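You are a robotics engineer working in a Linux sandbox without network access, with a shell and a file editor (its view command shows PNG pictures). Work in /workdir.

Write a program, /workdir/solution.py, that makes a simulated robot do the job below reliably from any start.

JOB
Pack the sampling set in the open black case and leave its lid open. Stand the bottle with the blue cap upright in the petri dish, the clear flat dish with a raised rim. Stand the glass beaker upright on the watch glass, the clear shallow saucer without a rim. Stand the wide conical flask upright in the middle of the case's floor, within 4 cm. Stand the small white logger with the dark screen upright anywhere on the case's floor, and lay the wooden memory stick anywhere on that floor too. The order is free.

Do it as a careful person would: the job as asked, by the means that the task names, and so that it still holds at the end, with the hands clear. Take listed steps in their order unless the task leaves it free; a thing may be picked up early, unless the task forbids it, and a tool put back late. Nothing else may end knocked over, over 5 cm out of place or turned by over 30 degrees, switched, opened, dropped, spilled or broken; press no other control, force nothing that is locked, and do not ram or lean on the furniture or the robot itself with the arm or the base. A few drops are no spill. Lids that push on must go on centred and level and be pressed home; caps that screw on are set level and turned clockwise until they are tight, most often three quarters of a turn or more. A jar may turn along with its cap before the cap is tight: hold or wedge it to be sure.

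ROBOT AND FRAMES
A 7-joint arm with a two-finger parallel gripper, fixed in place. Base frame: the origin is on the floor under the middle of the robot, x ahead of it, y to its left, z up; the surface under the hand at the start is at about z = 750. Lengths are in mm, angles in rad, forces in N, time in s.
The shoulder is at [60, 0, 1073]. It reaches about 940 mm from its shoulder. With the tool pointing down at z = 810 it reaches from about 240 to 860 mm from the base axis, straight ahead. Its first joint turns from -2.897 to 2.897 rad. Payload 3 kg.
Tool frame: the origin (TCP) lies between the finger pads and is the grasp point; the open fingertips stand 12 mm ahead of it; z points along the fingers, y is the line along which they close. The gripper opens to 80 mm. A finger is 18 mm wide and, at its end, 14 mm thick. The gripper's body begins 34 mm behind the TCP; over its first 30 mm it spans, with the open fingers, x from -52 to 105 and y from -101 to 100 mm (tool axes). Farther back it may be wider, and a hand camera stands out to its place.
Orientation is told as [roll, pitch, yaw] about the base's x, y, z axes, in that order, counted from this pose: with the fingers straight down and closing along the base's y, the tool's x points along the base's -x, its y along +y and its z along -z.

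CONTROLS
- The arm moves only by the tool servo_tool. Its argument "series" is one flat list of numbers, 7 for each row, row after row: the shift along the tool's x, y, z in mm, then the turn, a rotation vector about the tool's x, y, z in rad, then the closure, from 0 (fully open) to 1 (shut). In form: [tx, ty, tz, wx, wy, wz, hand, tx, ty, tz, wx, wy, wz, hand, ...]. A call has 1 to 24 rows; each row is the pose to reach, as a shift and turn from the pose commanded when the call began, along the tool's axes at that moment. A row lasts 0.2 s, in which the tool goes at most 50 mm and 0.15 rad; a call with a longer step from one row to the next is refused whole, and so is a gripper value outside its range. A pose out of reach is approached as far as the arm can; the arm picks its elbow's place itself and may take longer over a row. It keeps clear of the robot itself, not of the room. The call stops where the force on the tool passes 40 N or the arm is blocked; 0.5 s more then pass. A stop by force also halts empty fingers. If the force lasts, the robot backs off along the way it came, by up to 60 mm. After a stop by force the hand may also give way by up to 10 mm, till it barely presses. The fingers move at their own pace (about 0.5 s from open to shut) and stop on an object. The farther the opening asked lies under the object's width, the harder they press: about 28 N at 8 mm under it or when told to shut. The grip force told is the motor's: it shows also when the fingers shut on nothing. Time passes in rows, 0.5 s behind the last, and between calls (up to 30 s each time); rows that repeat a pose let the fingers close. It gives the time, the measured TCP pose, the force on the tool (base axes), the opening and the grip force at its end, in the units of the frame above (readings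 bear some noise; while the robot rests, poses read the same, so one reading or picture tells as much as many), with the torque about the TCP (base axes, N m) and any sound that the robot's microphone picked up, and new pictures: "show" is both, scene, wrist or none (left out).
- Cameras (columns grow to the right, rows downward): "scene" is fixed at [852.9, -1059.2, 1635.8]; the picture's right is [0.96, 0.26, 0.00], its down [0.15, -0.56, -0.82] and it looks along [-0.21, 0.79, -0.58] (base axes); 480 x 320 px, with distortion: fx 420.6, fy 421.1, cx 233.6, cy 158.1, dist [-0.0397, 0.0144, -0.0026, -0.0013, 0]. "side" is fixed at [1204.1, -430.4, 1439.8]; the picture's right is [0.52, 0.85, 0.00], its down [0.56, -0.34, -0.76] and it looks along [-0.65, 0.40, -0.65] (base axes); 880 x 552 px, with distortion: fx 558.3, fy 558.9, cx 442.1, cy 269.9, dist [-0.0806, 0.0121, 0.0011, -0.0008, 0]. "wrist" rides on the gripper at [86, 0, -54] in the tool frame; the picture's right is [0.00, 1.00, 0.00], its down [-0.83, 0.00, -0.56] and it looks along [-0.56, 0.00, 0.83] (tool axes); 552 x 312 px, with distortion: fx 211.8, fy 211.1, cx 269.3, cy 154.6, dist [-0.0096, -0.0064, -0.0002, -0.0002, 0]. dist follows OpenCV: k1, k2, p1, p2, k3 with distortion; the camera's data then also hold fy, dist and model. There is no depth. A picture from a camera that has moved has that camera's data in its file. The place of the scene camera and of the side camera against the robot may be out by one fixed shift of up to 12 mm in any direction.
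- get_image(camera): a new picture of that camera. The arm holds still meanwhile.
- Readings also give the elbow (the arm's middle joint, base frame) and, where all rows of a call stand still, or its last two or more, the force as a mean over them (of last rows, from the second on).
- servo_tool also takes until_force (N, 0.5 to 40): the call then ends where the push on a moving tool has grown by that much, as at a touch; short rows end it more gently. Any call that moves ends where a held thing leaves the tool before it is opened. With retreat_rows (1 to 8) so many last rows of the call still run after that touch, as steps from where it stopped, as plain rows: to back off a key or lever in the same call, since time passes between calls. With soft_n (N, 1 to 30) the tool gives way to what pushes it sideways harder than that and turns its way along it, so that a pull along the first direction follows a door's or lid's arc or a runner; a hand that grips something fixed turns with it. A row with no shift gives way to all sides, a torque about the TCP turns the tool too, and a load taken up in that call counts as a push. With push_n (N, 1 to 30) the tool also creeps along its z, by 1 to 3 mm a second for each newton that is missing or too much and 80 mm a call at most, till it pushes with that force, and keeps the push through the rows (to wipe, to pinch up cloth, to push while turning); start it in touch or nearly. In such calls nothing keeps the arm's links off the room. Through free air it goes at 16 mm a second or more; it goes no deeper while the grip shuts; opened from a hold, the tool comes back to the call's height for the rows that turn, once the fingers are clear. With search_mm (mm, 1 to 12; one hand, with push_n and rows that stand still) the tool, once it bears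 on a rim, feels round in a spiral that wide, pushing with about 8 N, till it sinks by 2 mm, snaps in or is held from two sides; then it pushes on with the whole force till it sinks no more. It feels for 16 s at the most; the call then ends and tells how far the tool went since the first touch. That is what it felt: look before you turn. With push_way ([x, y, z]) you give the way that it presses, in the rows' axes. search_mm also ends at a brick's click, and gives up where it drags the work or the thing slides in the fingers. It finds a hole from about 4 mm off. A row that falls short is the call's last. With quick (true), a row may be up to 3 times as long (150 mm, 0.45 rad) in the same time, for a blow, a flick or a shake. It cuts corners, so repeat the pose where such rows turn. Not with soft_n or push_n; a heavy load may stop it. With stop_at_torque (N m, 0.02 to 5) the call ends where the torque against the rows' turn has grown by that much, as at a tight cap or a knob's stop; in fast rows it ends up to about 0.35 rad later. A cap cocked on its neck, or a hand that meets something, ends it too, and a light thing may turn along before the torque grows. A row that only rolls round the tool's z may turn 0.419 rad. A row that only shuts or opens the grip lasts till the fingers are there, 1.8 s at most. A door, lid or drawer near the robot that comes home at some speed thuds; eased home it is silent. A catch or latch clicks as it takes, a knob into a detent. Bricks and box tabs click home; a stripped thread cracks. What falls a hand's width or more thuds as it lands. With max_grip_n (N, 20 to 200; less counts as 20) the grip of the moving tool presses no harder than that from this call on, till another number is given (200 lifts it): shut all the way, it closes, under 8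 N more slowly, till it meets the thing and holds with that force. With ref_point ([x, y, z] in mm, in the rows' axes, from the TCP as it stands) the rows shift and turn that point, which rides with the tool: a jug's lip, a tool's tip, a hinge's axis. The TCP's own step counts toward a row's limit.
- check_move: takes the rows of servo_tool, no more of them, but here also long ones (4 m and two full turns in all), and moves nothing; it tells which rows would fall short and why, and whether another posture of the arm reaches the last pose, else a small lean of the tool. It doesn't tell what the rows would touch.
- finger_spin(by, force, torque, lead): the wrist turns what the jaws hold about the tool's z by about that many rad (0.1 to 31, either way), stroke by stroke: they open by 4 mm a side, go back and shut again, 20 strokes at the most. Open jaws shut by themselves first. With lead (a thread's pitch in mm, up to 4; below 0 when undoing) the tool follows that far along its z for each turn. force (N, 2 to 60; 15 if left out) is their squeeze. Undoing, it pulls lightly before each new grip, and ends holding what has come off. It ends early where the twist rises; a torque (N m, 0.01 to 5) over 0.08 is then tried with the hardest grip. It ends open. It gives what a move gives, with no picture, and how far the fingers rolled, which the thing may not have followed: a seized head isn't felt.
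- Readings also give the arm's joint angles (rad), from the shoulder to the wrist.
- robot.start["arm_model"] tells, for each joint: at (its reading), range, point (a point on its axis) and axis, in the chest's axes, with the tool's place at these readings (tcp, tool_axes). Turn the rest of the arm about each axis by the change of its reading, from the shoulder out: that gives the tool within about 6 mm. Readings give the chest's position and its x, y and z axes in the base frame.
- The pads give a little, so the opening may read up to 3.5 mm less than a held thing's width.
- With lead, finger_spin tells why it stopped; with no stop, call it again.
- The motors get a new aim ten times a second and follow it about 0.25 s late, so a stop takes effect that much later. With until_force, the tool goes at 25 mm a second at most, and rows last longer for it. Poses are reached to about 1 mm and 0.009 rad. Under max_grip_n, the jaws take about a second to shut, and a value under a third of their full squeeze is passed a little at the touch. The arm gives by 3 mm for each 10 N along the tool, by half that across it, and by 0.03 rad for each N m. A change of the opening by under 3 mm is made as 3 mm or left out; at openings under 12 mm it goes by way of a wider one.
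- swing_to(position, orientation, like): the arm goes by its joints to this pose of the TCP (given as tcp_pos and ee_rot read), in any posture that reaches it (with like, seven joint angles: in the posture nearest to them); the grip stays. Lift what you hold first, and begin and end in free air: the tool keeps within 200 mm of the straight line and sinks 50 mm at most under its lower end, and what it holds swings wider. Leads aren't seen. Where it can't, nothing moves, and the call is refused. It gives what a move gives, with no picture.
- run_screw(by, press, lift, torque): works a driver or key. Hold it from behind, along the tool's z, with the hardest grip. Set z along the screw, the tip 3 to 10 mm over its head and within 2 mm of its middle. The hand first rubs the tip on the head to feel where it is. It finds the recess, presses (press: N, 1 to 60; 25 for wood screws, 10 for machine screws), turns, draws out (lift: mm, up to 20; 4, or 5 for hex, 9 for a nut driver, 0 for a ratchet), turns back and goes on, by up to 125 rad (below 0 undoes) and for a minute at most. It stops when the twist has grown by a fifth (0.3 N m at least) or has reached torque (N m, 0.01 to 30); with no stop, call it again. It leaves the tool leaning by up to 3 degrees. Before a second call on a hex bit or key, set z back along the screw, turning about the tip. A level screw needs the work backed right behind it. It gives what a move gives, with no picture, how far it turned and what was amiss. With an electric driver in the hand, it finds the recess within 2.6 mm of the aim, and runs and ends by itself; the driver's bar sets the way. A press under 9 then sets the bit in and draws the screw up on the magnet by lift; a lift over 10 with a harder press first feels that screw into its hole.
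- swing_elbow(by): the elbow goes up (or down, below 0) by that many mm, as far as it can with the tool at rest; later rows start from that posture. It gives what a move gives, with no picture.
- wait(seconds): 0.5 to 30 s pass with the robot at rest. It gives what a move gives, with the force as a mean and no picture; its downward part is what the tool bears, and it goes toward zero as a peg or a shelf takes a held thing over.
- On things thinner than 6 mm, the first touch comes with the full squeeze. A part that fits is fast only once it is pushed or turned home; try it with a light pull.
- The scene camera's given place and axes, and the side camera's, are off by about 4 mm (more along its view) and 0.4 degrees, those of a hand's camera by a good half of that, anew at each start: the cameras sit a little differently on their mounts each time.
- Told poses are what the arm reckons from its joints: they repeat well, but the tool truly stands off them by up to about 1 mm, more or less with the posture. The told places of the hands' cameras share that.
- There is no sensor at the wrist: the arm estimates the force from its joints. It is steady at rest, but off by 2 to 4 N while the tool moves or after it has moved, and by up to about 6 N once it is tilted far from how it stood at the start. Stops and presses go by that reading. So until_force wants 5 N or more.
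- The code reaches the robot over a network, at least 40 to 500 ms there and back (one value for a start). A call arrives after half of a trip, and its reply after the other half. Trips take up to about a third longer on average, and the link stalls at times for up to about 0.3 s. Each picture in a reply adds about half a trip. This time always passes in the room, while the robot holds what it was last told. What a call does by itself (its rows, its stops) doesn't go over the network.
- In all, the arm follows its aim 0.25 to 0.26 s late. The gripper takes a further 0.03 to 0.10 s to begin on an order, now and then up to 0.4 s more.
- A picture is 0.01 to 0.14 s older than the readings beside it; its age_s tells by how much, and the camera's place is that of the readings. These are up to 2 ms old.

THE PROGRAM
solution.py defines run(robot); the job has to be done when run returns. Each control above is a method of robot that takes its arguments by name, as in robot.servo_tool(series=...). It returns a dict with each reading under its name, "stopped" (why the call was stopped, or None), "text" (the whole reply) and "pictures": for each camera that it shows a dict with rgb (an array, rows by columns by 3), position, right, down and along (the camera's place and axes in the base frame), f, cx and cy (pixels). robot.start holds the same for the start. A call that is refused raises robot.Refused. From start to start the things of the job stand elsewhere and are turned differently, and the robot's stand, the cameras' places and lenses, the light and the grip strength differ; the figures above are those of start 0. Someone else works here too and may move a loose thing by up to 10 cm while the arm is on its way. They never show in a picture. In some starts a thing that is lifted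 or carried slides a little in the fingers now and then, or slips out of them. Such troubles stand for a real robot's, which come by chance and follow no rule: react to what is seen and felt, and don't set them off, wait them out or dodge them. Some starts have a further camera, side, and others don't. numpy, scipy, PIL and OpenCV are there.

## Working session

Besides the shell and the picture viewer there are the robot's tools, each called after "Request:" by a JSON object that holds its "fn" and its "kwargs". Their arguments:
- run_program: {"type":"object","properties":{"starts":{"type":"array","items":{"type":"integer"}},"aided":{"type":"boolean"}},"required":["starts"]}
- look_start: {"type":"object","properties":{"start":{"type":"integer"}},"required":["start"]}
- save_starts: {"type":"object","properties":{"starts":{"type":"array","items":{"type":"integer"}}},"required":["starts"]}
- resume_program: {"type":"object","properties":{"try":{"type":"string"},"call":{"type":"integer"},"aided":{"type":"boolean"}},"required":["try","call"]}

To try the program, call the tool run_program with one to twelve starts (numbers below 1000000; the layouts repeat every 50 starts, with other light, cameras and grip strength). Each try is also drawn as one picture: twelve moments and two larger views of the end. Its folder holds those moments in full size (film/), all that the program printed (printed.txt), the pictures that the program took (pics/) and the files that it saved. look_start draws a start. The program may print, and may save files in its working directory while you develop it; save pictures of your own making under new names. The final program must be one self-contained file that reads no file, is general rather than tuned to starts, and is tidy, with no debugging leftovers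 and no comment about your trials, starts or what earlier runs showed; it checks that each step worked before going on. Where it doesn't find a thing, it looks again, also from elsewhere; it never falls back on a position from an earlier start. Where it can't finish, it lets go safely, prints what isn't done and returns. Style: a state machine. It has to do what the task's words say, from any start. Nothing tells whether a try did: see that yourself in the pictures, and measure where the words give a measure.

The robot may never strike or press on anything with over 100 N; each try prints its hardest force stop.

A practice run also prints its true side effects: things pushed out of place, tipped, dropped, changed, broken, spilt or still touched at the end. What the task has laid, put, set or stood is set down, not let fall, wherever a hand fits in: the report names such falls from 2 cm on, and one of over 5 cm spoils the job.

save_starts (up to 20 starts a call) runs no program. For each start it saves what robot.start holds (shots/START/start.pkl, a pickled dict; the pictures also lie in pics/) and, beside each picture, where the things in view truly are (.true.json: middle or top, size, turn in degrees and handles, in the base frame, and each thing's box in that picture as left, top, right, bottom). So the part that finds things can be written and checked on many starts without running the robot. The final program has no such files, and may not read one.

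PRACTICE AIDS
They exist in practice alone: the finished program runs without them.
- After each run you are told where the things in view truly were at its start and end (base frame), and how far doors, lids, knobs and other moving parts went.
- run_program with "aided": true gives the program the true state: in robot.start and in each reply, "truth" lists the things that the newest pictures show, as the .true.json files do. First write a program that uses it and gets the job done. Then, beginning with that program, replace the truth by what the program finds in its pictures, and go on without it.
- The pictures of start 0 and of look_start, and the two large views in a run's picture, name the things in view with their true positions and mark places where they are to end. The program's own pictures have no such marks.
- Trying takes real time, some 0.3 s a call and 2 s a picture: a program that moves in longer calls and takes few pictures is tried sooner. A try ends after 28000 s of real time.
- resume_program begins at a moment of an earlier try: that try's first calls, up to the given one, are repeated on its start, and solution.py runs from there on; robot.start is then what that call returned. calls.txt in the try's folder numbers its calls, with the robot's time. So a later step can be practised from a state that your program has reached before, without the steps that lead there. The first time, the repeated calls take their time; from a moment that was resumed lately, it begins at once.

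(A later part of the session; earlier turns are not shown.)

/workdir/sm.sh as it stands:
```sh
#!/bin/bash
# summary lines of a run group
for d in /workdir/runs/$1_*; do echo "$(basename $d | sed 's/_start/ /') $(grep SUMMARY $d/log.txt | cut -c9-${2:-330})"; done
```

Request:
{"fn": "run_program", "kwargs": {"starts": [208,230,232,234,305,349,237,238,239,240,242,244], "aided": true}}

```text
start 208: the program ran to its end; ended at 264 s after 132 calls; force stops 0; side effects: none; picture: runs/023_start208/film.png
truly, at the start (base frame, mm): wooden memory stick middle [374.0, 680.0, 851.0], turned -8.0 degrees; tool case top [600.0, 170.0, 754.0], turned -90.0 degrees; room logger middle [647.0, 623.0, 884.0], turned -17.0 degrees; water bottle middle [399.0, 56.0, 818.0], turned -84.0 degrees; petri dish middle [668.0, 260.0, 761.0], turned 0.0 degrees; lab beaker middle [318.0, 245.0, 797.0], turned -25.0 degrees; watch glass middle [668.0, 80.0, 759.0], turned 0.0 degrees; conical flask middle [354.0, -112.0, 822.0], turned -85.0 degrees; cap middle [399.0, 56.0, 879.0], turned -84.0 degrees; tool case lid middle [738.0, 170.0, 933.0], turned to 100.0 degrees (shut 0.0, open 100.0)
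truly, at the end (base frame, mm): wooden memory stick middle [535.0, 249.0, 759.0], turned 46.0 degrees; tool case top [600.0, 170.0, 754.0], turned -90.0 degrees; room logger middle [568.0, 74.0, 792.0], turned 0.0 degrees; water bottle middle [666.0, 260.0, 826.0], turned 112.0 degrees; petri dish middle [668.0, 260.0, 761.0], turned 0.0 degrees; lab beaker middle [669.0, 79.0, 811.0], turned 150.0 degrees; watch glass middle [668.0, 80.0, 759.0], turned 0.0 degrees; conical flask middle [592.0, 168.0, 826.0], turned -55.0 degrees; logger key middle [568.0, 74.0, 831.0], slid to -0.0 (shut 0.0, open 2.0); cap middle [666.0, 260.0, 886.0], turned 112.0 degrees; tool case lid middle [738.0, 170.0, 933.0], turned to 100.0 degrees (shut 0.0, open 100.0); tool case middle [600.0, 170.0, 770.0], turned -90.0 degrees; 10 mm spanner middle [740.0, 224.0, 842.0], turned 92.0 degrees; small black box middle [752.0, 218.0, 792.0], turned -90.0 degrees; black box lid middle [764.0, 218.0, 793.0], turned -90.0 degrees; second ctrl key middle [498.0, 428.0, 771.0], slid to -0.0 (shut 0.0, open 3.0)
truly, parts that move: tool case lid turns from 0 (shut) to 100 (open) degrees: 100 at the start, 100 to 100 on the way, 100 at the end; second alt key slides from 0 (shut) to 3 (open) mm: -0 at the start, -0 to -0 on the way, -0 at the end; space key slides from 0 (shut) to 3 (open) mm: -0 at the start, -0 to -0 on the way, -0 at the end; sys key slides from 0 (shut) to 3 (open) mm: -0 at the start, -0 to -0 on the way, -0 at the end; menu key slides from 0 (shut) to 3 (open) mm: -0 at the start, -0 to -0 on the way, -0 at the end; logger key slides from 0 (shut) to 2 (open) mm: -0 at the start, -0 to -0 on the way, -0 at the end; monitor screen turns from 0 (shut) to 14 (open) degrees: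 -0 at the start, -0.1 to -0 on the way, -0.1 at the end; prt key slides from 0 (shut) to 3 (open) mm: -0 at the start, -0 to -0 on the way, -0 at the end
All five things are packed.

start 230: the program ran to its end; ended at 234 s after 138 calls; force stops 0; side effects: none; picture: runs/023_start230/film.png
truly, at the start (base frame, mm): wooden memory stick middle [468.0, 671.0, 851.0], turned 10.0 degrees; tool case top [609.0, 191.0, 754.0], turned -90.0 degrees; room logger middle [686.0, 667.0, 884.0], turned 12.0 degrees; water bottle middle [385.0, 153.0, 818.0], turned 148.0 degrees; petri dish middle [677.0, 281.0, 761.0], turned 0.0 degrees; lab beaker middle [371.0, 283.0, 797.0], turned -121.0 degrees; watch glass middle [677.0, 101.0, 759.0], turned 0.0 degrees; conical flask middle [682.0, -33.0, 822.0], turned 39.0 degrees; cap middle [385.0, 153.0, 879.0], turned 148.0 degrees; tool case lid middle [747.0, 192.0, 933.0], turned to 100.0 degrees (shut 0.0, open 100.0); tool case middle [609.0, 191.0, 770.0], turned -90.0 degrees
truly, at the end (base frame, mm): wooden memory stick middle [562.0, 269.0, 759.0], turned -59.0 degrees; tool case top [609.0, 191.0, 754.0], turned -90.0 degrees; room logger middle [547.0, 110.0, 792.0], turned -104.0 degrees; water bottle middle [676.0, 280.0, 826.0], turned -17.0 degrees; petri dish middle [677.0, 281.0, 761.0], turned 0.0 degrees; lab beaker middle [676.0, 100.0, 811.0], turned 0.0 degrees; watch glass middle [678.0, 101.0, 759.0], turned 0.0 degrees; conical flask middle [612.0, 190.0, 826.0], turned 39.0 degrees; logger key middle [547.0, 110.0, 831.0], slid to -0.0 (shut 0.0, open 2.0); cap middle [676.0, 280.0, 886.0], turned -17.0 degrees; tool case lid middle [747.0, 192.0, 933.0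], turned to 100.0 degrees (shut 0.0, open 100.0); tool case middle [609.0, 191.0, 770.0], turned -90.0 degrees; small black box middle [795.0, 268.0, 792.0], turned -90.0 degrees; 10 mm spanner middle [756.0, 242.0, 753.0], turned 98.0 degrees; menu key middle [524.0, 477.0, 771.0], slid to -0.0 (shut 0.0, open 3.0); sys key middle [500.0, 476.0, 771.0], slid to -0.0 (shut 0.0, open 3.0)
truly, parts that move: tool case lid turns from 0 (shut) to 100 (open) degrees: 100 at the start, 100 to 100 on the way, 100 at the end; space key slides from 0 (shut) to 3 (open) mm: -0 at the start, -0 to -0 on the way, -0 at the end; second alt key slides from 0 (shut) to 3 (open) mm: -0 at the start, -0 to -0 on the way, -0 at the end; sys key slides from 0 (shut) to 3 (open) mm: -0 at the start, -0 to -0 on the way, -0 at the end; menu key slides from 0 (shut) to 3 (open) mm: -0 at the start, -0 to -0 on the way, -0 at the end; alt key slides from 0 (shut) to 3 (open) mm: -0 at the start, -0 to -0 on the way, -0 at the end; logger key slides from 0 (shut) to 2 (open) mm: -0 at the start, -0 to -0 on the way, -0 at the end; prt key slides from 0 (shut) to 3 (open) mm: -0 at the start, -0 to -0 on the way, -0 at the end
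All five things are packed.

start 232: the program ran to its end; ended at 242 s after 144 calls; force stops 0; side effects: none; picture: runs/023_start232/film.png
truly, at the start (base frame, mm): wooden memory stick middle [660.0, -405.0, 851.0], turned 153.0 degrees; tool case top [220.0, -550.0, 754.0], turned -180.0 degrees; room logger middle [651.0, -529.0, 884.0], turned 61.0 degrees; water bottle middle [148.0, -255.0, 818.0], turned 10.0 degrees; petri dish middle [310.0, -618.0, 761.0], turned -90.0 degrees; lab beaker middle [147.0, -360.0, 797.0], turned -81.0 degrees; watch glass middle [130.0, -618.0, 759.0], turned -90.0 degrees; conical flask middle [21.0, -349.0, 822.0], turned -10.0 degrees; tool case lid middle [220.0, -688.0, 933.0], turned to 100.0 degrees (shut 0.0, open 100.0); cap middle [148.0, -255.0, 879.0], turned 10.0 degrees; tool case middle [220.0, -550.0, 770.0], turned -180.0 degrees; small black box middle [268.0, -702.0, 792.0], turned -180.0 degrees; black box lid middle [268.0, -714.0, 793.0], turned -180.0 degrees; left key middle [478.0, -476.0, 771.0], slid to -0.0 (shut 0.0, open 3.0); second ctrl key middle [478.0, -448.0, 771.0], slid to -0.0 (shut 0.0, open 3.0); down key middle [479.0, -495.0, 771.0], slid to -0.0 (shut 0.0, open 3.0)
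truly, at the end (base frame, mm): wooden memory stick middle [299.0, -503.0, 759.0], turned -165.0 degrees; tool case top [220.0, -550.0, 754.0], turned -180.0 degrees; room logger middle [156.0, -502.0, 792.0], turned 45.0 degrees; water bottle middle [309.0, -617.0, 826.0], turned 176.0 degrees; petri dish middle [310.0, -618.0, 761.0], turned -90.0 degrees; lab beaker middle [129.0, -620.0, 811.0], turned 75.0 degrees; watch glass middle [130.0, -618.0, 759.0], turned -90.0 degrees; conical flask middle [220.0, -550.0, 826.0], turned 23.0 degrees; logger key middle [156.0, -502.0, 831.0], slid to -0.0 (shut 0.0, open 2.0); cap middle [309.0, -617.0, 886.0], turned 176.0 degrees; tool case lid middle [220.0, -688.0, 933.0], turned to 100.0 degrees (shut 0.0, open 100.0); tool case middle [220.0, -550.0, 770.0], turned -180.0 degrees; small black box middle [268.0, -702.0, 792.0], turned -180.0 degrees; black box lid middle [268.0, -714.0, 793.0], turned -180.0 degrees; second ctrl key middle [478.0, -448.0, 771.0], slid to -0.0 (shut 0.0, open 3.0); left key middle [478.0, -476.0, 771.0], slid to -0.0 (shut 0.0, open 3.0)
truly, parts that move: tool case lid turns from 0 (shut) to 100 (open) degrees: 100 at the start, 100 to 100 on the way, 100 at the end; left key slides from 0 (shut) to 3 (open) mm: -0 at the start, -0 to -0 on the way, -0 at the end; second ctrl key slides from 0 (shut) to 3 (open) mm: -0 at the start, -0 to -0 on the way, -0 at the end; down key slides from 0 (shut) to 3 (open) mm: -0 at the start, -0 to -0 on the way, -0 at the end; second alt key slides from 0 (shut) to 3 (open) mm: -0 at the start, -0 to -0 on the way, -0 at the end; space key slides from 0 (shut) to 3 (open) mm: -0 at the start, -0 to -0 on the way, -0 at the end; sys key slides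 from 0 (shut) to 3 (open) mm: -0 at the start, -0 to -0 on the way, -0 at the end; menu key slides from 0 (shut) to 3 (open) mm: -0 at the start, -0 to -0 on the way, -0 at the end
All five things are packed.

start 234: the program ran to its end; ended at 218 s after 131 calls; force stops 0; side effects: none; picture: runs/023_start234/film.png
truly, at the start (base frame, mm): wooden memory stick middle [672.0, 206.0, 851.0], turned -34.0 degrees; tool case top [509.0, -268.0, 754.0], turned -135.0 degrees; room logger middle [851.0, -12.0, 884.0], turned -46.0 degrees; water bottle middle [273.0, -213.0, 818.0], turned -159.0 degrees; petri dish middle [621.0, -253.0, 761.0], turned -45.0 degrees; lab beaker middle [399.0, -122.0, 797.0], turned -135.0 degrees; watch glass middle [494.0, -380.0, 759.0], turned -45.0 degrees; conical flask middle [287.0, -390.0, 822.0], turned 73.0 degrees; cap middle [273.0, -213.0, 879.0], turned -159.0 degrees; tool case lid middle [607.0, -366.0, 933.0], turned to 100.0 degrees (shut 0.0, open 100.0)
truly, at the end (base frame, mm): wooden memory stick middle [521.0, -190.0, 759.0], turned -90.0 degrees; tool case top [509.0, -268.0, 754.0], turned -135.0 degrees; room logger middle [419.0, -292.0, 792.0], turned -90.0 degrees; water bottle middle [618.0, -252.0, 826.0], turned 20.0 degrees; petri dish middle [621.0, -253.0, 761.0], turned -45.0 degrees; lab beaker middle [493.0, -382.0, 811.0], turned 90.0 degrees; watch glass middle [493.0, -380.0, 759.0], turned -45.0 degrees; conical flask middle [510.0, -269.0, 826.0], turned 178.0 degrees; logger key middle [419.0, -292.0, 831.0], slid to -0.0 (shut 0.0, open 2.0); cap middle [618.0, -252.0, 886.0], turned 20.0 degrees; tool case lid middle [607.0, -366.0, 933.0],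 turned to 100.0 degrees (shut 0.0, open 100.0); tool case middle [509.0, -268.0, 770.0], turned -135.0 degrees; 10 mm spanner middle [647.0, -330.0, 842.0], turned 47.0 degrees; small black box middle [651.0, -342.0, 792.0], turned -135.0 degrees; black box lid middle [660.0, -351.0, 793.0], turned -135.0 degrees; second ctrl key middle [619.0, -14.0, 771.0], slid to -0.0 (shut 0.0, open 3.0)
truly, parts that move: tool case lid turns from 0 (shut) to 100 (open) degrees: 100 at the start, 100 to 100 on the way, 100 at the end; space key slides from 0 (shut) to 3 (open) mm: -0 at the start, -0 to -0 on the way, -0 at the end; second alt key slides from 0 (shut) to 3 (open) mm: -0 at the start, -0 to -0 on the way, -0 at the end; sys key slides from 0 (shut) to 3 (open) mm: -0 at the start, -0 to -0 on the way, -0 at the end; menu key slides from 0 (shut) to 3 (open) mm: -0 at the start, -0 to -0 on the way, -0 at the end; alt key slides from 0 (shut) to 3 (open) mm: -0 at the start, -0 to -0 on the way, -0 at the end; pad zero key slides from 0 (shut) to 3 (open) mm: -0 at the start, -0 to -0 on the way, -0 at the end; logger key slides from 0 (shut) to 2 (open) mm: -0 at the start, -0 to -0 on the way, -0 at the end
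All five things are packed.

start 305: the program ran to its end; ended at 271 s after 143 calls; force stops 0; side effects: none; picture: runs/023_start305/film.png
truly, at the start (base frame, mm): wooden memory stick middle [399.0, 678.0, 851.0], turned 13.0 degrees; tool case top [673.0, 137.0, 754.0], turned 99.0 degrees; room logger middle [627.0, 643.0, 884.0], turned 180.0 degrees; water bottle middle [358.0, 135.0, 818.0], turned -25.0 degrees; petri dish middle [620.0, 38.0, 761.0], turned -171.0 degrees; lab beaker middle [366.0, 281.0, 797.0], turned 2.0 degrees; watch glass middle [592.0, 216.0, 759.0], turned -171.0 degrees; conical flask middle [384.0, -230.0, 822.0], turned 86.0 degrees; tool case lid middle [536.0, 116.0, 933.0], turned to 100.0 degrees (shut 0.0, open 100.0); cap middle [358.0, 135.0, 879.0], turned -25.0 degrees; 10 mm spanner middle [525.0, 62.0, 753.0], turned -76.0 degrees
truly, at the end (base frame, mm): wooden memory stick middle [703.0, 44.0, 759.0], turned 9.0 degrees; tool case top [673.0, 137.0, 754.0], turned 99.0 degrees; room logger middle [747.0, 68.0, 792.0], turned -96.0 degrees; water bottle middle [635.0, 63.0, 826.0], turned -77.0 degrees; petri dish middle [636.0, 63.0, 761.0], turned -173.0 degrees; lab beaker middle [592.0, 218.0, 811.0], turned -109.0 degrees; watch glass middle [592.0, 216.0, 759.0], turned -171.0 degrees; conical flask middle [670.0, 153.0, 826.0], turned 110.0 degrees; cap middle [635.0, 63.0, 886.0], turned -77.0 degrees; logger key middle [747.0, 68.0, 831.0], slid to -0.0 (shut 0.0, open 2.0); black box lid middle [761.0, 211.0, 797.0], turned -86.0 degrees; small black box middle [743.0, 209.0, 796.0], turned -84.0 degrees; tool case lid middle [536.0, 116.0, 933.0], turned to 100.0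 degrees (shut 0.0, open 100.0); vial cap middle [850.0, 154.0, 782.0], turned 0.0 degrees; vial cap middle [850.0, 197.0, 782.0], turned 0.0 degrees; vial cap middle [893.0, 154.0, 782.0], turned 0.0 degrees
truly, parts that move: tool case lid turns from 0 (shut) to 100 (open) degrees: 100 at the start, 100 to 100 on the way, 100 at the end; space key slides from 0 (shut) to 3 (open) mm: -0 at the start, -0 to -0 on the way, -0 at the end; second alt key slides from 0 (shut) to 3 (open) mm: -0 at the start, -0 to -0 on the way, -0 at the end; sys key slides from 0 (shut) to 3 (open) mm: -0 at the start, -0 to -0 on the way, -0 at the end; menu key slides from 0 (shut) to 3 (open) mm: -0 at the start, -0 to -0 on the way, -0 at the end; letter m key slides from 0 (shut) to 3 (open) mm: -0 at the start, -0 to -0 on the way, -0 at the end; logger key slides from 0 (shut) to 2 (open) mm: -0 at the start, -0 to -0 on the way, -0 at the end; monitor screen turns from 0 (shut) to 14 (open) degrees: -0 at the start, -0.1 to -0 on the way, -0.1 at the end
All five things are packed.

start 349: the program ran to its end; ended at 285 s after 161 calls; force stops 0; side effects: none; picture: runs/023_start349/film.png
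truly, at the start (base frame, mm): wooden memory stick middle [796.0, 304.0, 851.0], turned -32.0 degrees; tool case top [541.0, -324.0, 754.0], turned 50.0 degrees; room logger middle [933.0, 100.0, 884.0], turned -17.0 degrees; water bottle middle [433.0, -50.0, 818.0], turned 53.0 degrees; petri dish middle [431.0, -350.0, 761.0], turned 140.0 degrees; lab beaker middle [551.0, -8.0, 797.0], turned 115.0 degrees; watch glass middle [546.0, -212.0, 759.0], turned 140.0 degrees; conical flask middle [207.0, -250.0, 822.0], turned 34.0 degrees; cap middle [433.0, -50.0, 879.0], turned 53.0 degrees; tool case lid middle [435.0, -236.0, 933.0], turned to 100.0 degrees (shut 0.0, open 100.0); space key middle [587.0, 155.0, 771.0], slid to -0.0 (shut 0.0, open 3.0); second alt key middle [638.0, 106.0, 771.0], slid to -0.0 (shut 0.0, open 3.0); sys key middle [655.0, 90.0, 771.0], slid to -0.0 (shut 0.0, open 3.0); letter n key middle [612.0, 157.0, 771.0], slid to -0.0 (shut 0.0, open 3.0); alt key middle [535.0, 204.0, 771.0], slid to -0.0 (shut 0.0, open 3.0); letter m key middle [625.0, 144.0, 771.0], slid to -0.0 (shut 0.0, open 3.0)
truly, at the end (base frame, mm): wooden memory stick middle [631.0, -317.0, 759.0], turned -24.0 degrees; tool case top [541.0, -324.0, 754.0], turned 50.0 degrees; room logger middle [528.0, -417.0, 792.0], turned 170.0 degrees; water bottle middle [432.0, -353.0, 826.0], turned -32.0 degrees; petri dish middle [431.0, -350.0, 761.0], turned 140.0 degrees; lab beaker middle [546.0, -213.0, 811.0], turned 96.0 degrees; watch glass middle [546.0, -212.0, 759.0], turned 140.0 degrees; conical flask middle [541.0, -326.0, 826.0], turned 54.0 degrees; logger key middle [528.0, -417.0, 831.0], slid to -0.0 (shut 0.0, open 2.0); cap middle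 [432.0, -353.0, 886.0], turned -32.0 degrees; tool case lid middle [435.0, -236.0, 933.0], turned to 100.0 degrees (shut 0.0, open 100.0); black box lid middle [741.0, -246.0, 820.0], turned -140.0 degrees; vial cap middle [745.0, -386.0, 782.0], turned -45.0 degrees; small black box middle [731.0, -234.0, 817.0], turned -140.0 degrees; tool case middle [541.0, -324.0, 770.0], turned 50.0 degrees; vial cap middle [776.0, -355.0, 782.0], turned -45.0 degrees
truly, parts that move: tool case lid turns from 0 (shut) to 100 (open) degrees: 100 at the start, 100 to 100 on the way, 100 at the end; space key slides from 0 (shut) to 3 (open) mm: -0 at the start, -0 to -0 on the way, -0 at the end; second alt key slides from 0 (shut) to 3 (open) mm: -0 at the start, -0 to -0 on the way, -0 at the end; sys key slides from 0 (shut) to 3 (open) mm: -0 at the start, -0 to -0 on the way, -0 at the end; letter n key slides from 0 (shut) to 3 (open) mm: -0 at the start, -0 to -0 on the way, -0 at the end; alt key slides from 0 (shut) to 3 (open) mm: -0 at the start, -0 to -0 on the way, -0 at the end; letter m key slides from 0 (shut) to 3 (open) mm: -0 at the start, -0 to -0 on the way, -0 at the end; menu key slides from 0 (shut) to 3 (open) mm: -0 at the start, -0 to -0 on the way, -0 at the end
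All five things are packed.

start 237: the program ran to its end; ended at 258 s after 142 calls; force stops 0; side effects: none; picture: runs/023_start237/film.png
truly, at the start (base frame, mm): wooden memory stick middle [628.0, 615.0, 851.0], turned -66.0 degrees; tool case top [745.0, -8.0, 754.0], turned -176.0 degrees; room logger middle [663.0, 672.0, 884.0], turned -12.0 degrees; water bottle middle [341.0, 9.0, 818.0], turned 176.0 degrees; petri dish middle [839.0, -70.0, 761.0], turned -86.0 degrees; lab beaker middle [413.0, 278.0, 797.0], turned -73.0 degrees; watch glass middle [659.0, -81.0, 759.0], turned -86.0 degrees; conical flask middle [385.0, -189.0, 822.0], turned 19.0 degrees; cap middle [341.0, 9.0, 879.0], turned 176.0 degrees; tool case lid middle [754.0, -146.0, 933.0], turned to 100.0 degrees (shut 0.0, open 100.0)
truly, at the end (base frame, mm): wooden memory stick middle [662.0, 50.0, 759.0], turned 49.0 degrees; tool case top [745.0, -8.0, 754.0], turned -176.0 degrees; room logger middle [632.0, 0.0, 792.0], turned 93.0 degrees; water bottle middle [838.0, -69.0, 826.0], turned -76.0 degrees; petri dish middle [839.0, -70.0, 761.0], turned -86.0 degrees; lab beaker middle [657.0, -83.0, 811.0], turned 50.0 degrees; watch glass middle [659.0, -81.0, 759.0], turned -86.0 degrees; conical flask middle [745.0, -10.0, 826.0], turned 23.0 degrees; black box lid middle [682.0, 218.0, 785.0], turned -90.0 degrees; logger key middle [632.0, 0.0, 831.0], slid to -0.0 (shut 0.0, open 2.0); small black box middle [683.0, 218.0, 773.0], turned -90.0 degrees; vial cap middle [850.0, 154.0, 782.0], turned 0.0 degrees; vial cap middle [850.0, 197.0, 782.0], turned 0.0 degrees; cap middle [838.0, -69.0, 886.0], turned -76.0 degrees; vial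 cap middle [893.0, 154.0, 782.0], turned 0.0 degrees; tool case middle [745.0, -8.0, 770.0], turned -176.0 degrees
truly, parts that move: tool case lid turns from 0 (shut) to 100 (open) degrees: 100 at the start, 100 to 100 on the way, 100 at the end; second alt key slides from 0 (shut) to 3 (open) mm: -0 at the start, -0 to -0 on the way, -0 at the end; space key slides from 0 (shut) to 3 (open) mm: -0 at the start, -0 to -0 on the way, -0 at the end; sys key slides from 0 (shut) to 3 (open) mm: -0 at the start, -0 to -0 on the way, -0 at the end; menu key slides from 0 (shut) to 3 (open) mm: -0 at the start, -0 to -0 on the way, -0 at the end; letter m key slides from 0 (shut) to 3 (open) mm: -0 at the start, -0 to -0 on the way, -0 at the end; second ctrl key slides from 0 (shut) to 3 (open) mm: -0 at the start, -0 to -0 on the way, -0 at the end; left key slides from 0 (shut) to 3 (open) mm: -0 at the start, -0 to -0 on the way, -0 at the end
All five things are packed.

start 238: the program ran to its end; ended at 241 s after 138 calls; force stops 0; side effects: none; picture: runs/023_start238/film.png
truly, at the start (base frame, mm): wooden memory stick middle [399.0, 678.0, 851.0], turned 13.0 degrees; tool case top [600.0, 170.0, 754.0], turned -90.0 degrees; room logger middle [663.0, 672.0, 884.0], turned -12.0 degrees; water bottle middle [377.0, 71.0, 818.0], turned 53.0 degrees; petri dish middle [668.0, 260.0, 761.0], turned 0.0 degrees; lab beaker middle [416.0, 266.0, 797.0], turned 73.0 degrees; watch glass middle [668.0, 80.0, 759.0], turned 0.0 degrees; conical flask middle [585.0, -88.0, 822.0], turned -127.0 degrees; cap middle [377.0, 71.0, 879.0], turned 53.0 degrees
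truly, at the end (base frame, mm): wooden memory stick middle [552.0, 250.0, 759.0], turned 106.0 degrees; tool case top [600.0, 170.0, 754.0], turned -90.0 degrees; room logger middle [569.0, 89.0, 792.0], turned -180.0 degrees; water bottle middle [667.0, 260.0, 826.0], turned -126.0 degrees; petri dish middle [668.0, 260.0, 761.0], turned 0.0 degrees; lab beaker middle [669.0, 81.0, 811.0], turned -137.0 degrees; watch glass middle [668.0, 80.0, 759.0], turned 0.0 degrees; conical flask middle [602.0, 171.0, 826.0], turned -67.0 degrees; logger key middle [569.0, 89.0, 831.0], slid to -0.0 (shut 0.0, open 2.0); cap middle [667.0, 260.0, 886.0], turned -126.0 degrees; tool case lid middle [738.0, 170.0, 933.0], turned to 100.0 degrees (shut 0.0, open 100.0); tool case middle [600.0, 170.0, 770.0], turned -90.0 degrees; 10 mm spanner middle [740.0, 224.0, 842.0], turned 92.0 degrees; small black box middle [752.0, 218.0, 792.0], turned -90.0 degrees; black box lid middle [764.0, 218.0, 793.0], turned -90.0 degrees; second ctrl key middle [498.0, 428.0, 771.0], slid to -0.0 (shut 0.0, open 3.0)
truly, parts that move: tool case lid turns from 0 (shut) to 100 (open) degrees: 100 at the start, 100 to 100 on the way, 100 at the end; second alt key slides from 0 (shut) to 3 (open) mm: -0 at the start, -0 to -0 on the way, -0 at the end; space key slides from 0 (shut) to 3 (open) mm: -0 at the start, -0 to -0 on the way, -0 at the end; sys key slides from 0 (shut) to 3 (open) mm: -0 at the start, -0 to -0 on the way, -0 at the end; menu key slides from 0 (shut) to 3 (open) mm: -0 at the start, -0 to -0 on the way, -0 at the end; logger key slides from 0 (shut) to 2 (open) mm: -0 at the start, -0 to -0 on the way, -0 at the end; monitor screen turns from 0 (shut) to 14 (open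) degrees: -0 at the start, -0.1 to -0 on the way, -0.1 at the end; prt key slides from 0 (shut) to 3 (open) mm: -0 at the start, -0 to -0 on the way, -0 at the end
All five things are packed.

start 239: the program ran to its end; ended at 1001 s after 573 calls; force stops 0; side effects: none; picture: runs/023_start239/film.png
truly, at the start (base frame, mm): wooden memory stick middle [803.0, 127.0, 851.0], turned 55.0 degrees; tool case top [580.0, -268.0, 754.0], turned -135.0 degrees; room logger middle [869.0, 53.0, 884.0], turned 105.0 degrees; water bottle middle [298.0, -193.0, 818.0], turned 20.0 degrees; petri dish middle [691.0, -253.0, 761.0], turned -45.0 degrees; lab beaker middle [476.0, -86.0, 797.0], turned 100.0 degrees; watch glass middle [564.0, -380.0, 759.0], turned -45.0 degrees; conical flask middle [385.0, -428.0, 822.0], turned 169.0 degrees; cap middle [298.0, -193.0, 879.0], turned 20.0 degrees; tool case middle [580.0, -268.0, 770.0], turned -135.0 degrees; tool case lid middle [677.0, -366.0, 933.0], turned to 100.0 degrees (shut 0.0, open 100.0); space key middle [587.0, 84.0, 771.0], slid to -0.0 (shut 0.0, open 3.0); second alt key middle [638.0, 35.0, 771.0], slid to -0.0 (shut 0.0, open 3.0); sys key middle [655.0, 19.0, 771.0], slid to -0.0 (shut 0.0, open 3.0)
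truly, at the end (base frame, mm): wooden memory stick middle [803.0, 127.0, 851.0], turned 55.0 degrees; tool case top [580.0, -268.0, 754.0], turned -135.0 degrees; room logger middle [869.0, 53.0, 884.0], turned 105.0 degrees; water bottle middle [298.0, -193.0, 818.0], turned 20.0 degrees; petri dish middle [691.0, -253.0, 761.0], turned -45.0 degrees; lab beaker middle [554.0, -364.0, 809.0], turned -50.0 degrees; watch glass middle [564.0, -379.0, 760.0], turned -45.0 degrees; conical flask middle [574.0, -263.0, 826.0], turned -160.0 degrees; cap middle [298.0, -193.0, 879.0], turned 20.0 degrees; tool case middle [580.0, -268.0, 770.0], turned -135.0 degrees; tool case lid middle [677.0, -366.0, 933.0], turned to 100.0 degrees (shut 0.0, open 100.0)
truly, parts that move: tool case lid turns from 0 (shut) to 100 (open) degrees: 100 at the start, 100 to 100 on the way, 100 at the end; space key slides from 0 (shut) to 3 (open) mm: -0 at the start, -0 to -0 on the way, -0 at the end; second alt key slides from 0 (shut) to 3 (open) mm: -0 at the start, -0 to -0 on the way, -0 at the end; sys key slides from 0 (shut) to 3 (open) mm: -0 at the start, -0 to -0 on the way, -0 at the end; menu key slides from 0 (shut) to 3 (open) mm: -0 at the start, -0 to -0 on the way, -0 at the end; alt key slides from 0 (shut) to 3 (open) mm: -0 at the start, -0 to -0 on the way, -0 at the end; pad zero key slides from 0 (shut) to 3 (open) mm: -0 at the start, -0 to -0 on the way, -0 at the end; pad dot key slides from 0 (shut) to 3 (open) mm: -0 at the start, -0 to -0 on the way, -0 at the end
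Not done: wooden memory stick, logger, beaker, bottle

start 240: the program ran to its end; ended at 213 s after 129 calls; force stops 0; side effects: none; picture: runs/023_start240/film.png
truly, at the start (base frame, mm): wooden memory stick middle [501.0, 702.0, 851.0], turned 144.0 degrees; tool case top [600.0, 270.0, 754.0], turned -90.0 degrees; room logger middle [590.0, 707.0, 884.0], turned -7.0 degrees; water bottle middle [329.0, 157.0, 818.0], turned 133.0 degrees; petri dish middle [668.0, 360.0, 761.0], turned 0.0 degrees; lab beaker middle [343.0, 337.0, 797.0], turned -177.0 degrees; watch glass middle [668.0, 180.0, 759.0], turned 0.0 degrees; conical flask middle [546.0, -28.0, 822.0], turned -124.0 degrees; cap middle [329.0, 157.0, 879.0], turned 133.0 degrees; tool case middle [600.0, 270.0, 770.0], turned -90.0 degrees; tool case lid middle [738.0, 270.0, 933.0], turned to 100.0 degrees (shut 0.0, open 100.0); second alt key middle [426.0, 526.0, 771.0], slid to -0.0 (shut 0.0, open 3.0); sys key middle [450.0, 526.0, 771.0], slid to -0.0 (shut 0.0, open 3.0); space key middle [355.0, 524.0, 771.0], slid to -0.0 (shut 0.0, open 3.0); menu key middle [474.0, 527.0, 771.0], slid to -0.0 (shut 0.0, open 3.0); second ctrl key middle [498.0, 528.0, 771.0], slid to -0.0 (shut 0.0, open 3.0)
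truly, at the end (base frame, mm): wooden memory stick middle [552.0, 349.0, 759.0], turned -60.0 degrees; tool case top [600.0, 270.0, 754.0], turned -90.0 degrees; room logger middle [569.0, 173.0, 792.0], turned 0.0 degrees; water bottle middle [666.0, 357.0, 826.0], turned -62.0 degrees; petri dish middle [668.0, 360.0, 761.0], turned 0.0 degrees; lab beaker middle [666.0, 178.0, 811.0], turned 33.0 degrees; watch glass middle [668.0, 180.0, 759.0], turned 0.0 degrees; conical flask middle [594.0, 267.0, 826.0], turned -64.0 degrees; logger key middle [569.0, 173.0, 831.0], slid to -0.0 (shut 0.0, open 2.0); cap middle [666.0, 357.0, 886.0], turned -62.0 degrees; tool case lid middle [738.0, 270.0, 933.0], turned to 100.0 degrees (shut 0.0, open 100.0); tool case middle [600.0, 270.0, 770.0], turned -90.0 degrees; small black box middle [752.0, 318.0, 792.0], turned -90.0 degrees; black box lid middle [764.0, 318.0, 793.0], turned -90.0 degrees; second ctrl key middle [498.0, 528.0, 771.0], slid to -0.0 (shut 0.0, open 3.0); left key middle [526.0, 528.0, 771.0], slid to -0.0 (shut 0.0, open 3.0)
truly, parts that move: tool case lid turns from 0 (shut) to 100 (open) degrees: 100 at the start, 100 to 100 on the way, 100 at the end; second alt key slides from 0 (shut) to 3 (open) mm: -0 at the start, -0 to -0 on the way, -0 at the end; sys key slides from 0 (shut) to 3 (open) mm: -0 at the start, -0 to -0 on the way, -0 at the end; space key slides from 0 (shut) to 3 (open) mm: -0 at the start, -0 to -0 on the way, -0 at the end; menu key slides from 0 (shut) to 3 (open) mm: -0 at the start, -0 to -0 on the way, -0 at the end; second ctrl key slides from 0 (shut) to 3 (open) mm: -0 at the start, -0 to -0 on the way, -0 at the end; alt key slides from 0 (shut) to 3 (open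) mm: -0 at the start, -0 to -0 on the way, -0 at the end; logger key slides from 0 (shut) to 2 (open) mm: -0 at the start, -0 to -0 on the way, -0 at the end
All five things are packed.

start 242: the program ran to its end; ended at 268 s after 166 calls; force stops 0; side effects: none; picture: runs/023_start242/film.png
truly, at the start (base frame, mm): wooden memory stick middle [463.0, 716.0, 851.0], turned 93.0 degrees; tool case top [600.0, 270.0, 754.0], turned -90.0 degrees; room logger middle [575.0, 694.0, 884.0], turned -171.0 degrees; water bottle middle [362.0, 90.0, 818.0], turned 21.0 degrees; petri dish middle [668.0, 360.0, 761.0], turned 0.0 degrees; lab beaker middle [419.0, 303.0, 797.0], turned -8.0 degrees; watch glass middle [668.0, 180.0, 759.0], turned 0.0 degrees; conical flask middle [549.0, -73.0, 822.0], turned -142.0 degrees; cap middle [362.0, 90.0, 879.0], turned 21.0 degrees; tool case lid middle [738.0, 270.0, 933.0], turned to 100.0 degrees (shut 0.0, open 100.0); tool case middle [600.0, 270.0, 770.0], turned -90.0 degrees
truly, at the end (base frame, mm): wooden memory stick middle [551.0, 349.0, 759.0], turned -74.0 degrees; tool case top [600.0, 270.0, 754.0], turned -90.0 degrees; room logger middle [536.0, 189.0, 792.0], turned 45.0 degrees; water bottle middle [666.0, 359.0, 826.0], turned -175.0 degrees; petri dish middle [668.0, 360.0, 761.0], turned 0.0 degrees; lab beaker middle [669.0, 179.0, 811.0], turned 180.0 degrees; watch glass middle [668.0, 180.0, 759.0], turned 0.0 degrees; conical flask middle [602.0, 269.0, 826.0], turned -82.0 degrees; logger key middle [536.0, 189.0, 831.0], slid to -0.0 (shut 0.0, open 2.0); cap middle [666.0, 359.0, 886.0], turned -175.0 degrees; tool case lid middle [738.0, 270.0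, 933.0], turned to 100.0 degrees (shut 0.0, open 100.0); tool case middle [600.0, 270.0, 770.0], turned -90.0 degrees; 10 mm spanner middle [740.0, 324.0, 842.0], turned 92.0 degrees; small black box middle [752.0, 318.0, 792.0], turned -90.0 degrees; black box lid middle [764.0, 318.0, 793.0], turned -90.0 degrees; second ctrl key middle [498.0, 528.0, 771.0], slid to -0.0 (shut 0.0, open 3.0)
truly, parts that move: tool case lid turns from 0 (shut) to 100 (open) degrees: 100 at the start, 100 to 100 on the way, 100 at the end; space key slides from 0 (shut) to 3 (open) mm: -0 at the start, -0 to -0 on the way, -0 at the end; second alt key slides from 0 (shut) to 3 (open) mm: -0 at the start, -0 to -0 on the way, -0 at the end; sys key slides from 0 (shut) to 3 (open) mm: -0 at the start, -0 to -0 on the way, -0 at the end; menu key slides from 0 (shut) to 3 (open) mm: -0 at the start, -0 to -0 on the way, -0 at the end; alt key slides from 0 (shut) to 3 (open) mm: -0 at the start, -0 to -0 on the way, -0 at the end; logger key slides from 0 (shut) to 2 (open) mm: -0 at the start, -0 to -0 on the way, -0 at the end; prt key slides from 0 (shut) to 3 (open) mm: -0 at the start, -0 to -0 on the way, -0 at the end
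All five things are packed.

start 244: the program ran to its end; ended at 229 s after 156 calls; force stops 0; side effects: none; picture: runs/023_start244/film.png
truly, at the start (base frame, mm): wooden memory stick middle [749.0, 172.0, 851.0], turned 10.0 degrees; tool case top [515.0, -271.0, 754.0], turned -123.0 degrees; room logger middle [945.0, -8.0, 884.0], turned 148.0 degrees; water bottle middle [322.0, -135.0, 818.0], turned 58.0 degrees; petri dish middle [620.0, -232.0, 761.0], turned -33.0 degrees; lab beaker middle [461.0, 0.0, 797.0], turned 67.0 degrees; watch glass middle [523.0, -384.0, 759.0], turned -33.0 degrees; conical flask middle [217.0, -360.0, 822.0], turned -77.0 degrees; ctrl key middle [501.0, 166.0, 771.0], slid to -0.0 (shut 0.0, open 3.0); cap middle [322.0, -135.0, 879.0], turned 58.0 degrees; fn key middle [518.0, 150.0, 771.0], slid to -0.0 (shut 0.0, open 3.0); shift key middle [514.0, 180.0, 771.0], slid to -0.0 (shut 0.0, open 3.0); alt key middle [535.0, 133.0, 771.0], slid to -0.0 (shut 0.0, open 3.0); backslash key middle [529.0, 165.0, 771.0], slid to -0.0 (shut 0.0, open 3.0); letter z key middle [543.0, 152.0, 771.0], slid to -0.0 (shut 0.0, open 3.0); caps key middle [530.0, 190.0, 771.0], slid to -0.0 (shut 0.0, open 3.0)
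truly, at the end (base frame, mm): wooden memory stick middle [518.0, -179.0, 759.0], turned -92.0 degrees; tool case top [515.0, -272.0, 754.0], turned -123.0 degrees; room logger middle [426.0, -291.0, 792.0], turned -77.0 degrees; water bottle middle [623.0, -227.0, 826.0], turned -92.0 degrees; petri dish middle [621.0, -232.0, 761.0], turned -32.0 degrees; lab beaker middle [524.0, -383.0, 811.0], turned -80.0 degrees; watch glass middle [524.0, -384.0, 759.0], turned -33.0 degrees; conical flask middle [508.0, -270.0, 826.0], turned -32.0 degrees; logger key middle [426.0, -291.0, 831.0], slid to -0.0 (shut 0.0, open 2.0); cap middle [623.0, -227.0, 886.0], turned -92.0 degrees; tool case lid middle [631.0, -346.0, 933.0], turned to 100.0 degrees (shut 0.0, open 100.0); tool case middle [515.0, -272.0, 770.0], turned -123.0 degrees; black box lid middle [698.0, -316.0, 790.0], turned -117.0 degrees; small black box middle [696.0, -315.0, 778.0], turned -117.0 degrees; menu key middle [672.0, 2.0, 771.0], slid to -0.0 (shut 0.0, open 3.0); sys key middle [655.0, 19.0, 771.0], slid to -0.0 (shut 0.0, open 3.0)
truly, parts that move: ctrl key slides from 0 (shut) to 3 (open) mm: -0 at the start, -0 to -0 on the way, -0 at the end; fn key slides from 0 (shut) to 3 (open) mm: -0 at the start, -0 to -0 on the way, -0 at the end; shift key slides from 0 (shut) to 3 (open) mm: -0 at the start, -0 to -0 on the way, -0 at the end; alt key slides from 0 (shut) to 3 (open) mm: -0 at the start, -0 to -0 on the way, -0 at the end; backslash key slides from 0 (shut) to 3 (open) mm: -0 at the start, -0 to -0 on the way, -0 at the end; letter z key slides from 0 (shut) to 3 (open) mm: -0 at the start, -0 to -0 on the way, -0 at the end; caps key slides from 0 (shut) to 3 (open) mm: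 -0 at the start, -0 to -0 on the way, -0 at the end; space key slides from 0 (shut) to 3 (open) mm: -0 at the start, -0 to -0 on the way, -0 at the end
All five things are packed.
```

```bash
cd /workdir && ./sm.sh 023 420; grep -v "servo\|swing" runs/023_start239/log.txt | head -60 | cut -c1-170
```

```text
023 208 woo log bea1 bot2 fla8 590s calls133 
023 230 woo log bea2 bot1 fla3 562s calls139 slide@aim stick [-0. -0. -0.] true[-0.5  1.4 -5. ]
023 232 woo log bea2 bot1 fla0 585s calls145 moved conical flask 62 t0 @approach flask; moved conical flask 29 t0 @approach flask; relocate flask
023 234 woo log bea2 bot3 fla1 479s calls132 
023 237 woo log bea3 bot1 fla2 550s calls143 
023 238 woo log bea1 bot1 fla2 511s calls138 refused
023 239 woo!BAD(z846,t0) log!BAD(z846,t0) bea18!BAD(z759,t4) bot398!BAD(z750,t0) fla8 1458s calls574 search stick; relocate stick; relocate stick; relocate stick; relocate stick; relocate stick; relocate stick; search logger; relocate beaker; relocate beaker; relocate beaker; slide@try_hold beaker [ 0. -0. -0.] true[ 1.2 -6.9  0. ]; slide@aim beaker [-0.  0. -0.] true[-5.3  5.9 -0. ]; elsewhere watch glass @aim beake
023 240 woo log bea3 bot4 fla7 471s calls130 
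023 242 woo log bea1 bot2 fla2 581s calls167 stop@hoist logger:stopped in row 6: the held thing left the tool; the commande; recover logger; relocate logger; stop@hoist beaker:stopped in row 4: the held thing left the tool; the commande; recover beaker; relocate beaker
023 244 woo log bea1 bot5 fla7 544s calls157 moved conical flask 83 t0 @approach flask; relocate flask; slide@try_hold flask [ -2.2   3.9 -21. ] true[ -1.8   2.9 -21. ]; release flask; relocate flask
023 305 woo log bea2 bot1 fla16 615s calls144 moved petri dish 30 t0 @check stick; elsewhere petri dish @aim bottle e[-0.9  0.1] z0; retry bottle
023 349 woo log bea1 bot3 fla2 551s calls162 moved small black box 5 t80 @set_down stick; moved black box lid 5 t86 @set_down stick; moved lab beaker 64 t0 @approach beaker; moved lab beaker 27 t0 @approach beaker; relocate beaker
survey 
  ws [699.1 198.9] -46.5 0.25
  case [ 576.5 -266.7] -135.3 0.37 {'name': 'tool case', 'top': [580.0, -268.0, 754.0], 'size': [270.0, 230.0], 'yaw': -135.0}
    2 pic
    4 pic
  ws [700.  195.5] -43.8 0.20
  case [ 576.8 -267.2] -135.4 0.31 {'name': 'tool case', 'top': [580.0, -268.0, 754.0], 'size': [270.0, 230.0], 'yaw': -135.0}
    6 pic
    8 pic
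    11 pic
  ws [697.8 193.9] -44.4 0.29
  case [ 577.3 -267.6] -135.0 0.33 {'name': 'tool case', 'top': [580.0, -268.0, 754.0], 'size': [270.0, 230.0], 'yaw': -135.0}
    13 pic
    15 pic
  search bottle 2 0.63 e[6.  4.6] z0 0.6s
  search beaker 2 0.71 e[5.8 6. ] z0 0.5s
  search flask 2 0.78 e[ 7.6 -1.2] z0 0.8s
    18 pic
    21 pic
  search logger 2 0.33 e[-1.7  5.2] z-0 y-7 0.7s
  search wooden memory stick 2 0.46 e[-5.1 -5.7] z-0 y0 0.8s
    23 pic
  search logger 3 0.29 e[-2.6  3.3] z-0 y4 1.0s
  search wooden memory stick 3 0.35 e[-6.1 -4.5] z-0 y1 1.0s
    26 pic
  search logger 3 0.33 e[-5.9 -3.8] z-0 y-0 1.6s
  search wooden memory stick 3 0.43 e[-6.8 -3.5] z0 y1 1.1s
    28 pic
  search logger 3 0.23 e[ 79.4 -73. ] z0 y-147 1.2s
  search wooden memory stick 3 0.43 e[-8.5 -1.8] z0 y1 1.3s
inspect_case 
    30 pic
    32 pic
    34 pic
    36 pic
  box 0.47 [] [([722.0, -342.0, 792.0], -135.0, 90), ([730.0, -350.0, 793.0], -135.0, 90)]
  search watch glass 4 0.52 e[-6.7 -1.7] z0 0.3s
  search petri dish 4 0.57 e[-5.5  1.5] z0 0.4s
  search watch glass 4 0.52 e[-6.7 -1.7] z0 0.3s
choose 
search stick
    38 pic [803.0, 127.0, 851.0] [846.0, 856.0] 55.0 0
    40 pic [803.0, 127.0, 851.0] [846.0, 856.0] 55.0 0
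  search wooden memory stick 2 0.22 e[-137.  -500.4] z-92 y8 0.5s
    42 pic [803.0, 127.0, 851.0] [846.0, 856.0] 55.0 0
  search wooden memory stick 3 0.15 e[ -48.4 -405.8] z-92 y8 0.8s
    44 pic [803.0, 127.0, 851.0] [846.0, 856.0] 55.0 0
  search wooden memory stick 3 0.22 e[ -50.6 -405.9] z-92 y6 0.7s
    46 pic [803.0, 127.0, 851.0] [846.0, 856.0] 55.0 0
  search wooden memory stick 3 0.11 e[-331.4 -327.2] z-96 y-6 0.5s
    48 pic [803.0, 127.0, 851.0] [846.0, 856.0] 55.0 0
  search wooden memory stick 3 0.17 e[-210.8 -566.8] z-92 y91 0.7s
    50 pic [803.0, 127.0, 851.0] [846.0, 856.0] 55.0 0
    52 pic [803.0, 127.0, 851.0] [846.0, 856.0] 55.0 0
  search wooden memory stick 2 0.05 e[-766.  -640.7] z-96 y154 0.4s
    54 pic [803.0, 127.0, 851.0] [846.0, 856.0] 55.0 0
  search wooden memory stick 3 0.06 e[-795.5 -831.2] z-96 y60 0.3s
    56 pic [803.0, 127.0, 851.0] [846.0, 856.0] 55.0 0
  search wooden memory stick 3 0.05 e[-775.1 -762.2] z-96 y120 0.4s
    58 pic [803.0, 127.0, 851.0] [846.0, 856.0] 55.0 0
```

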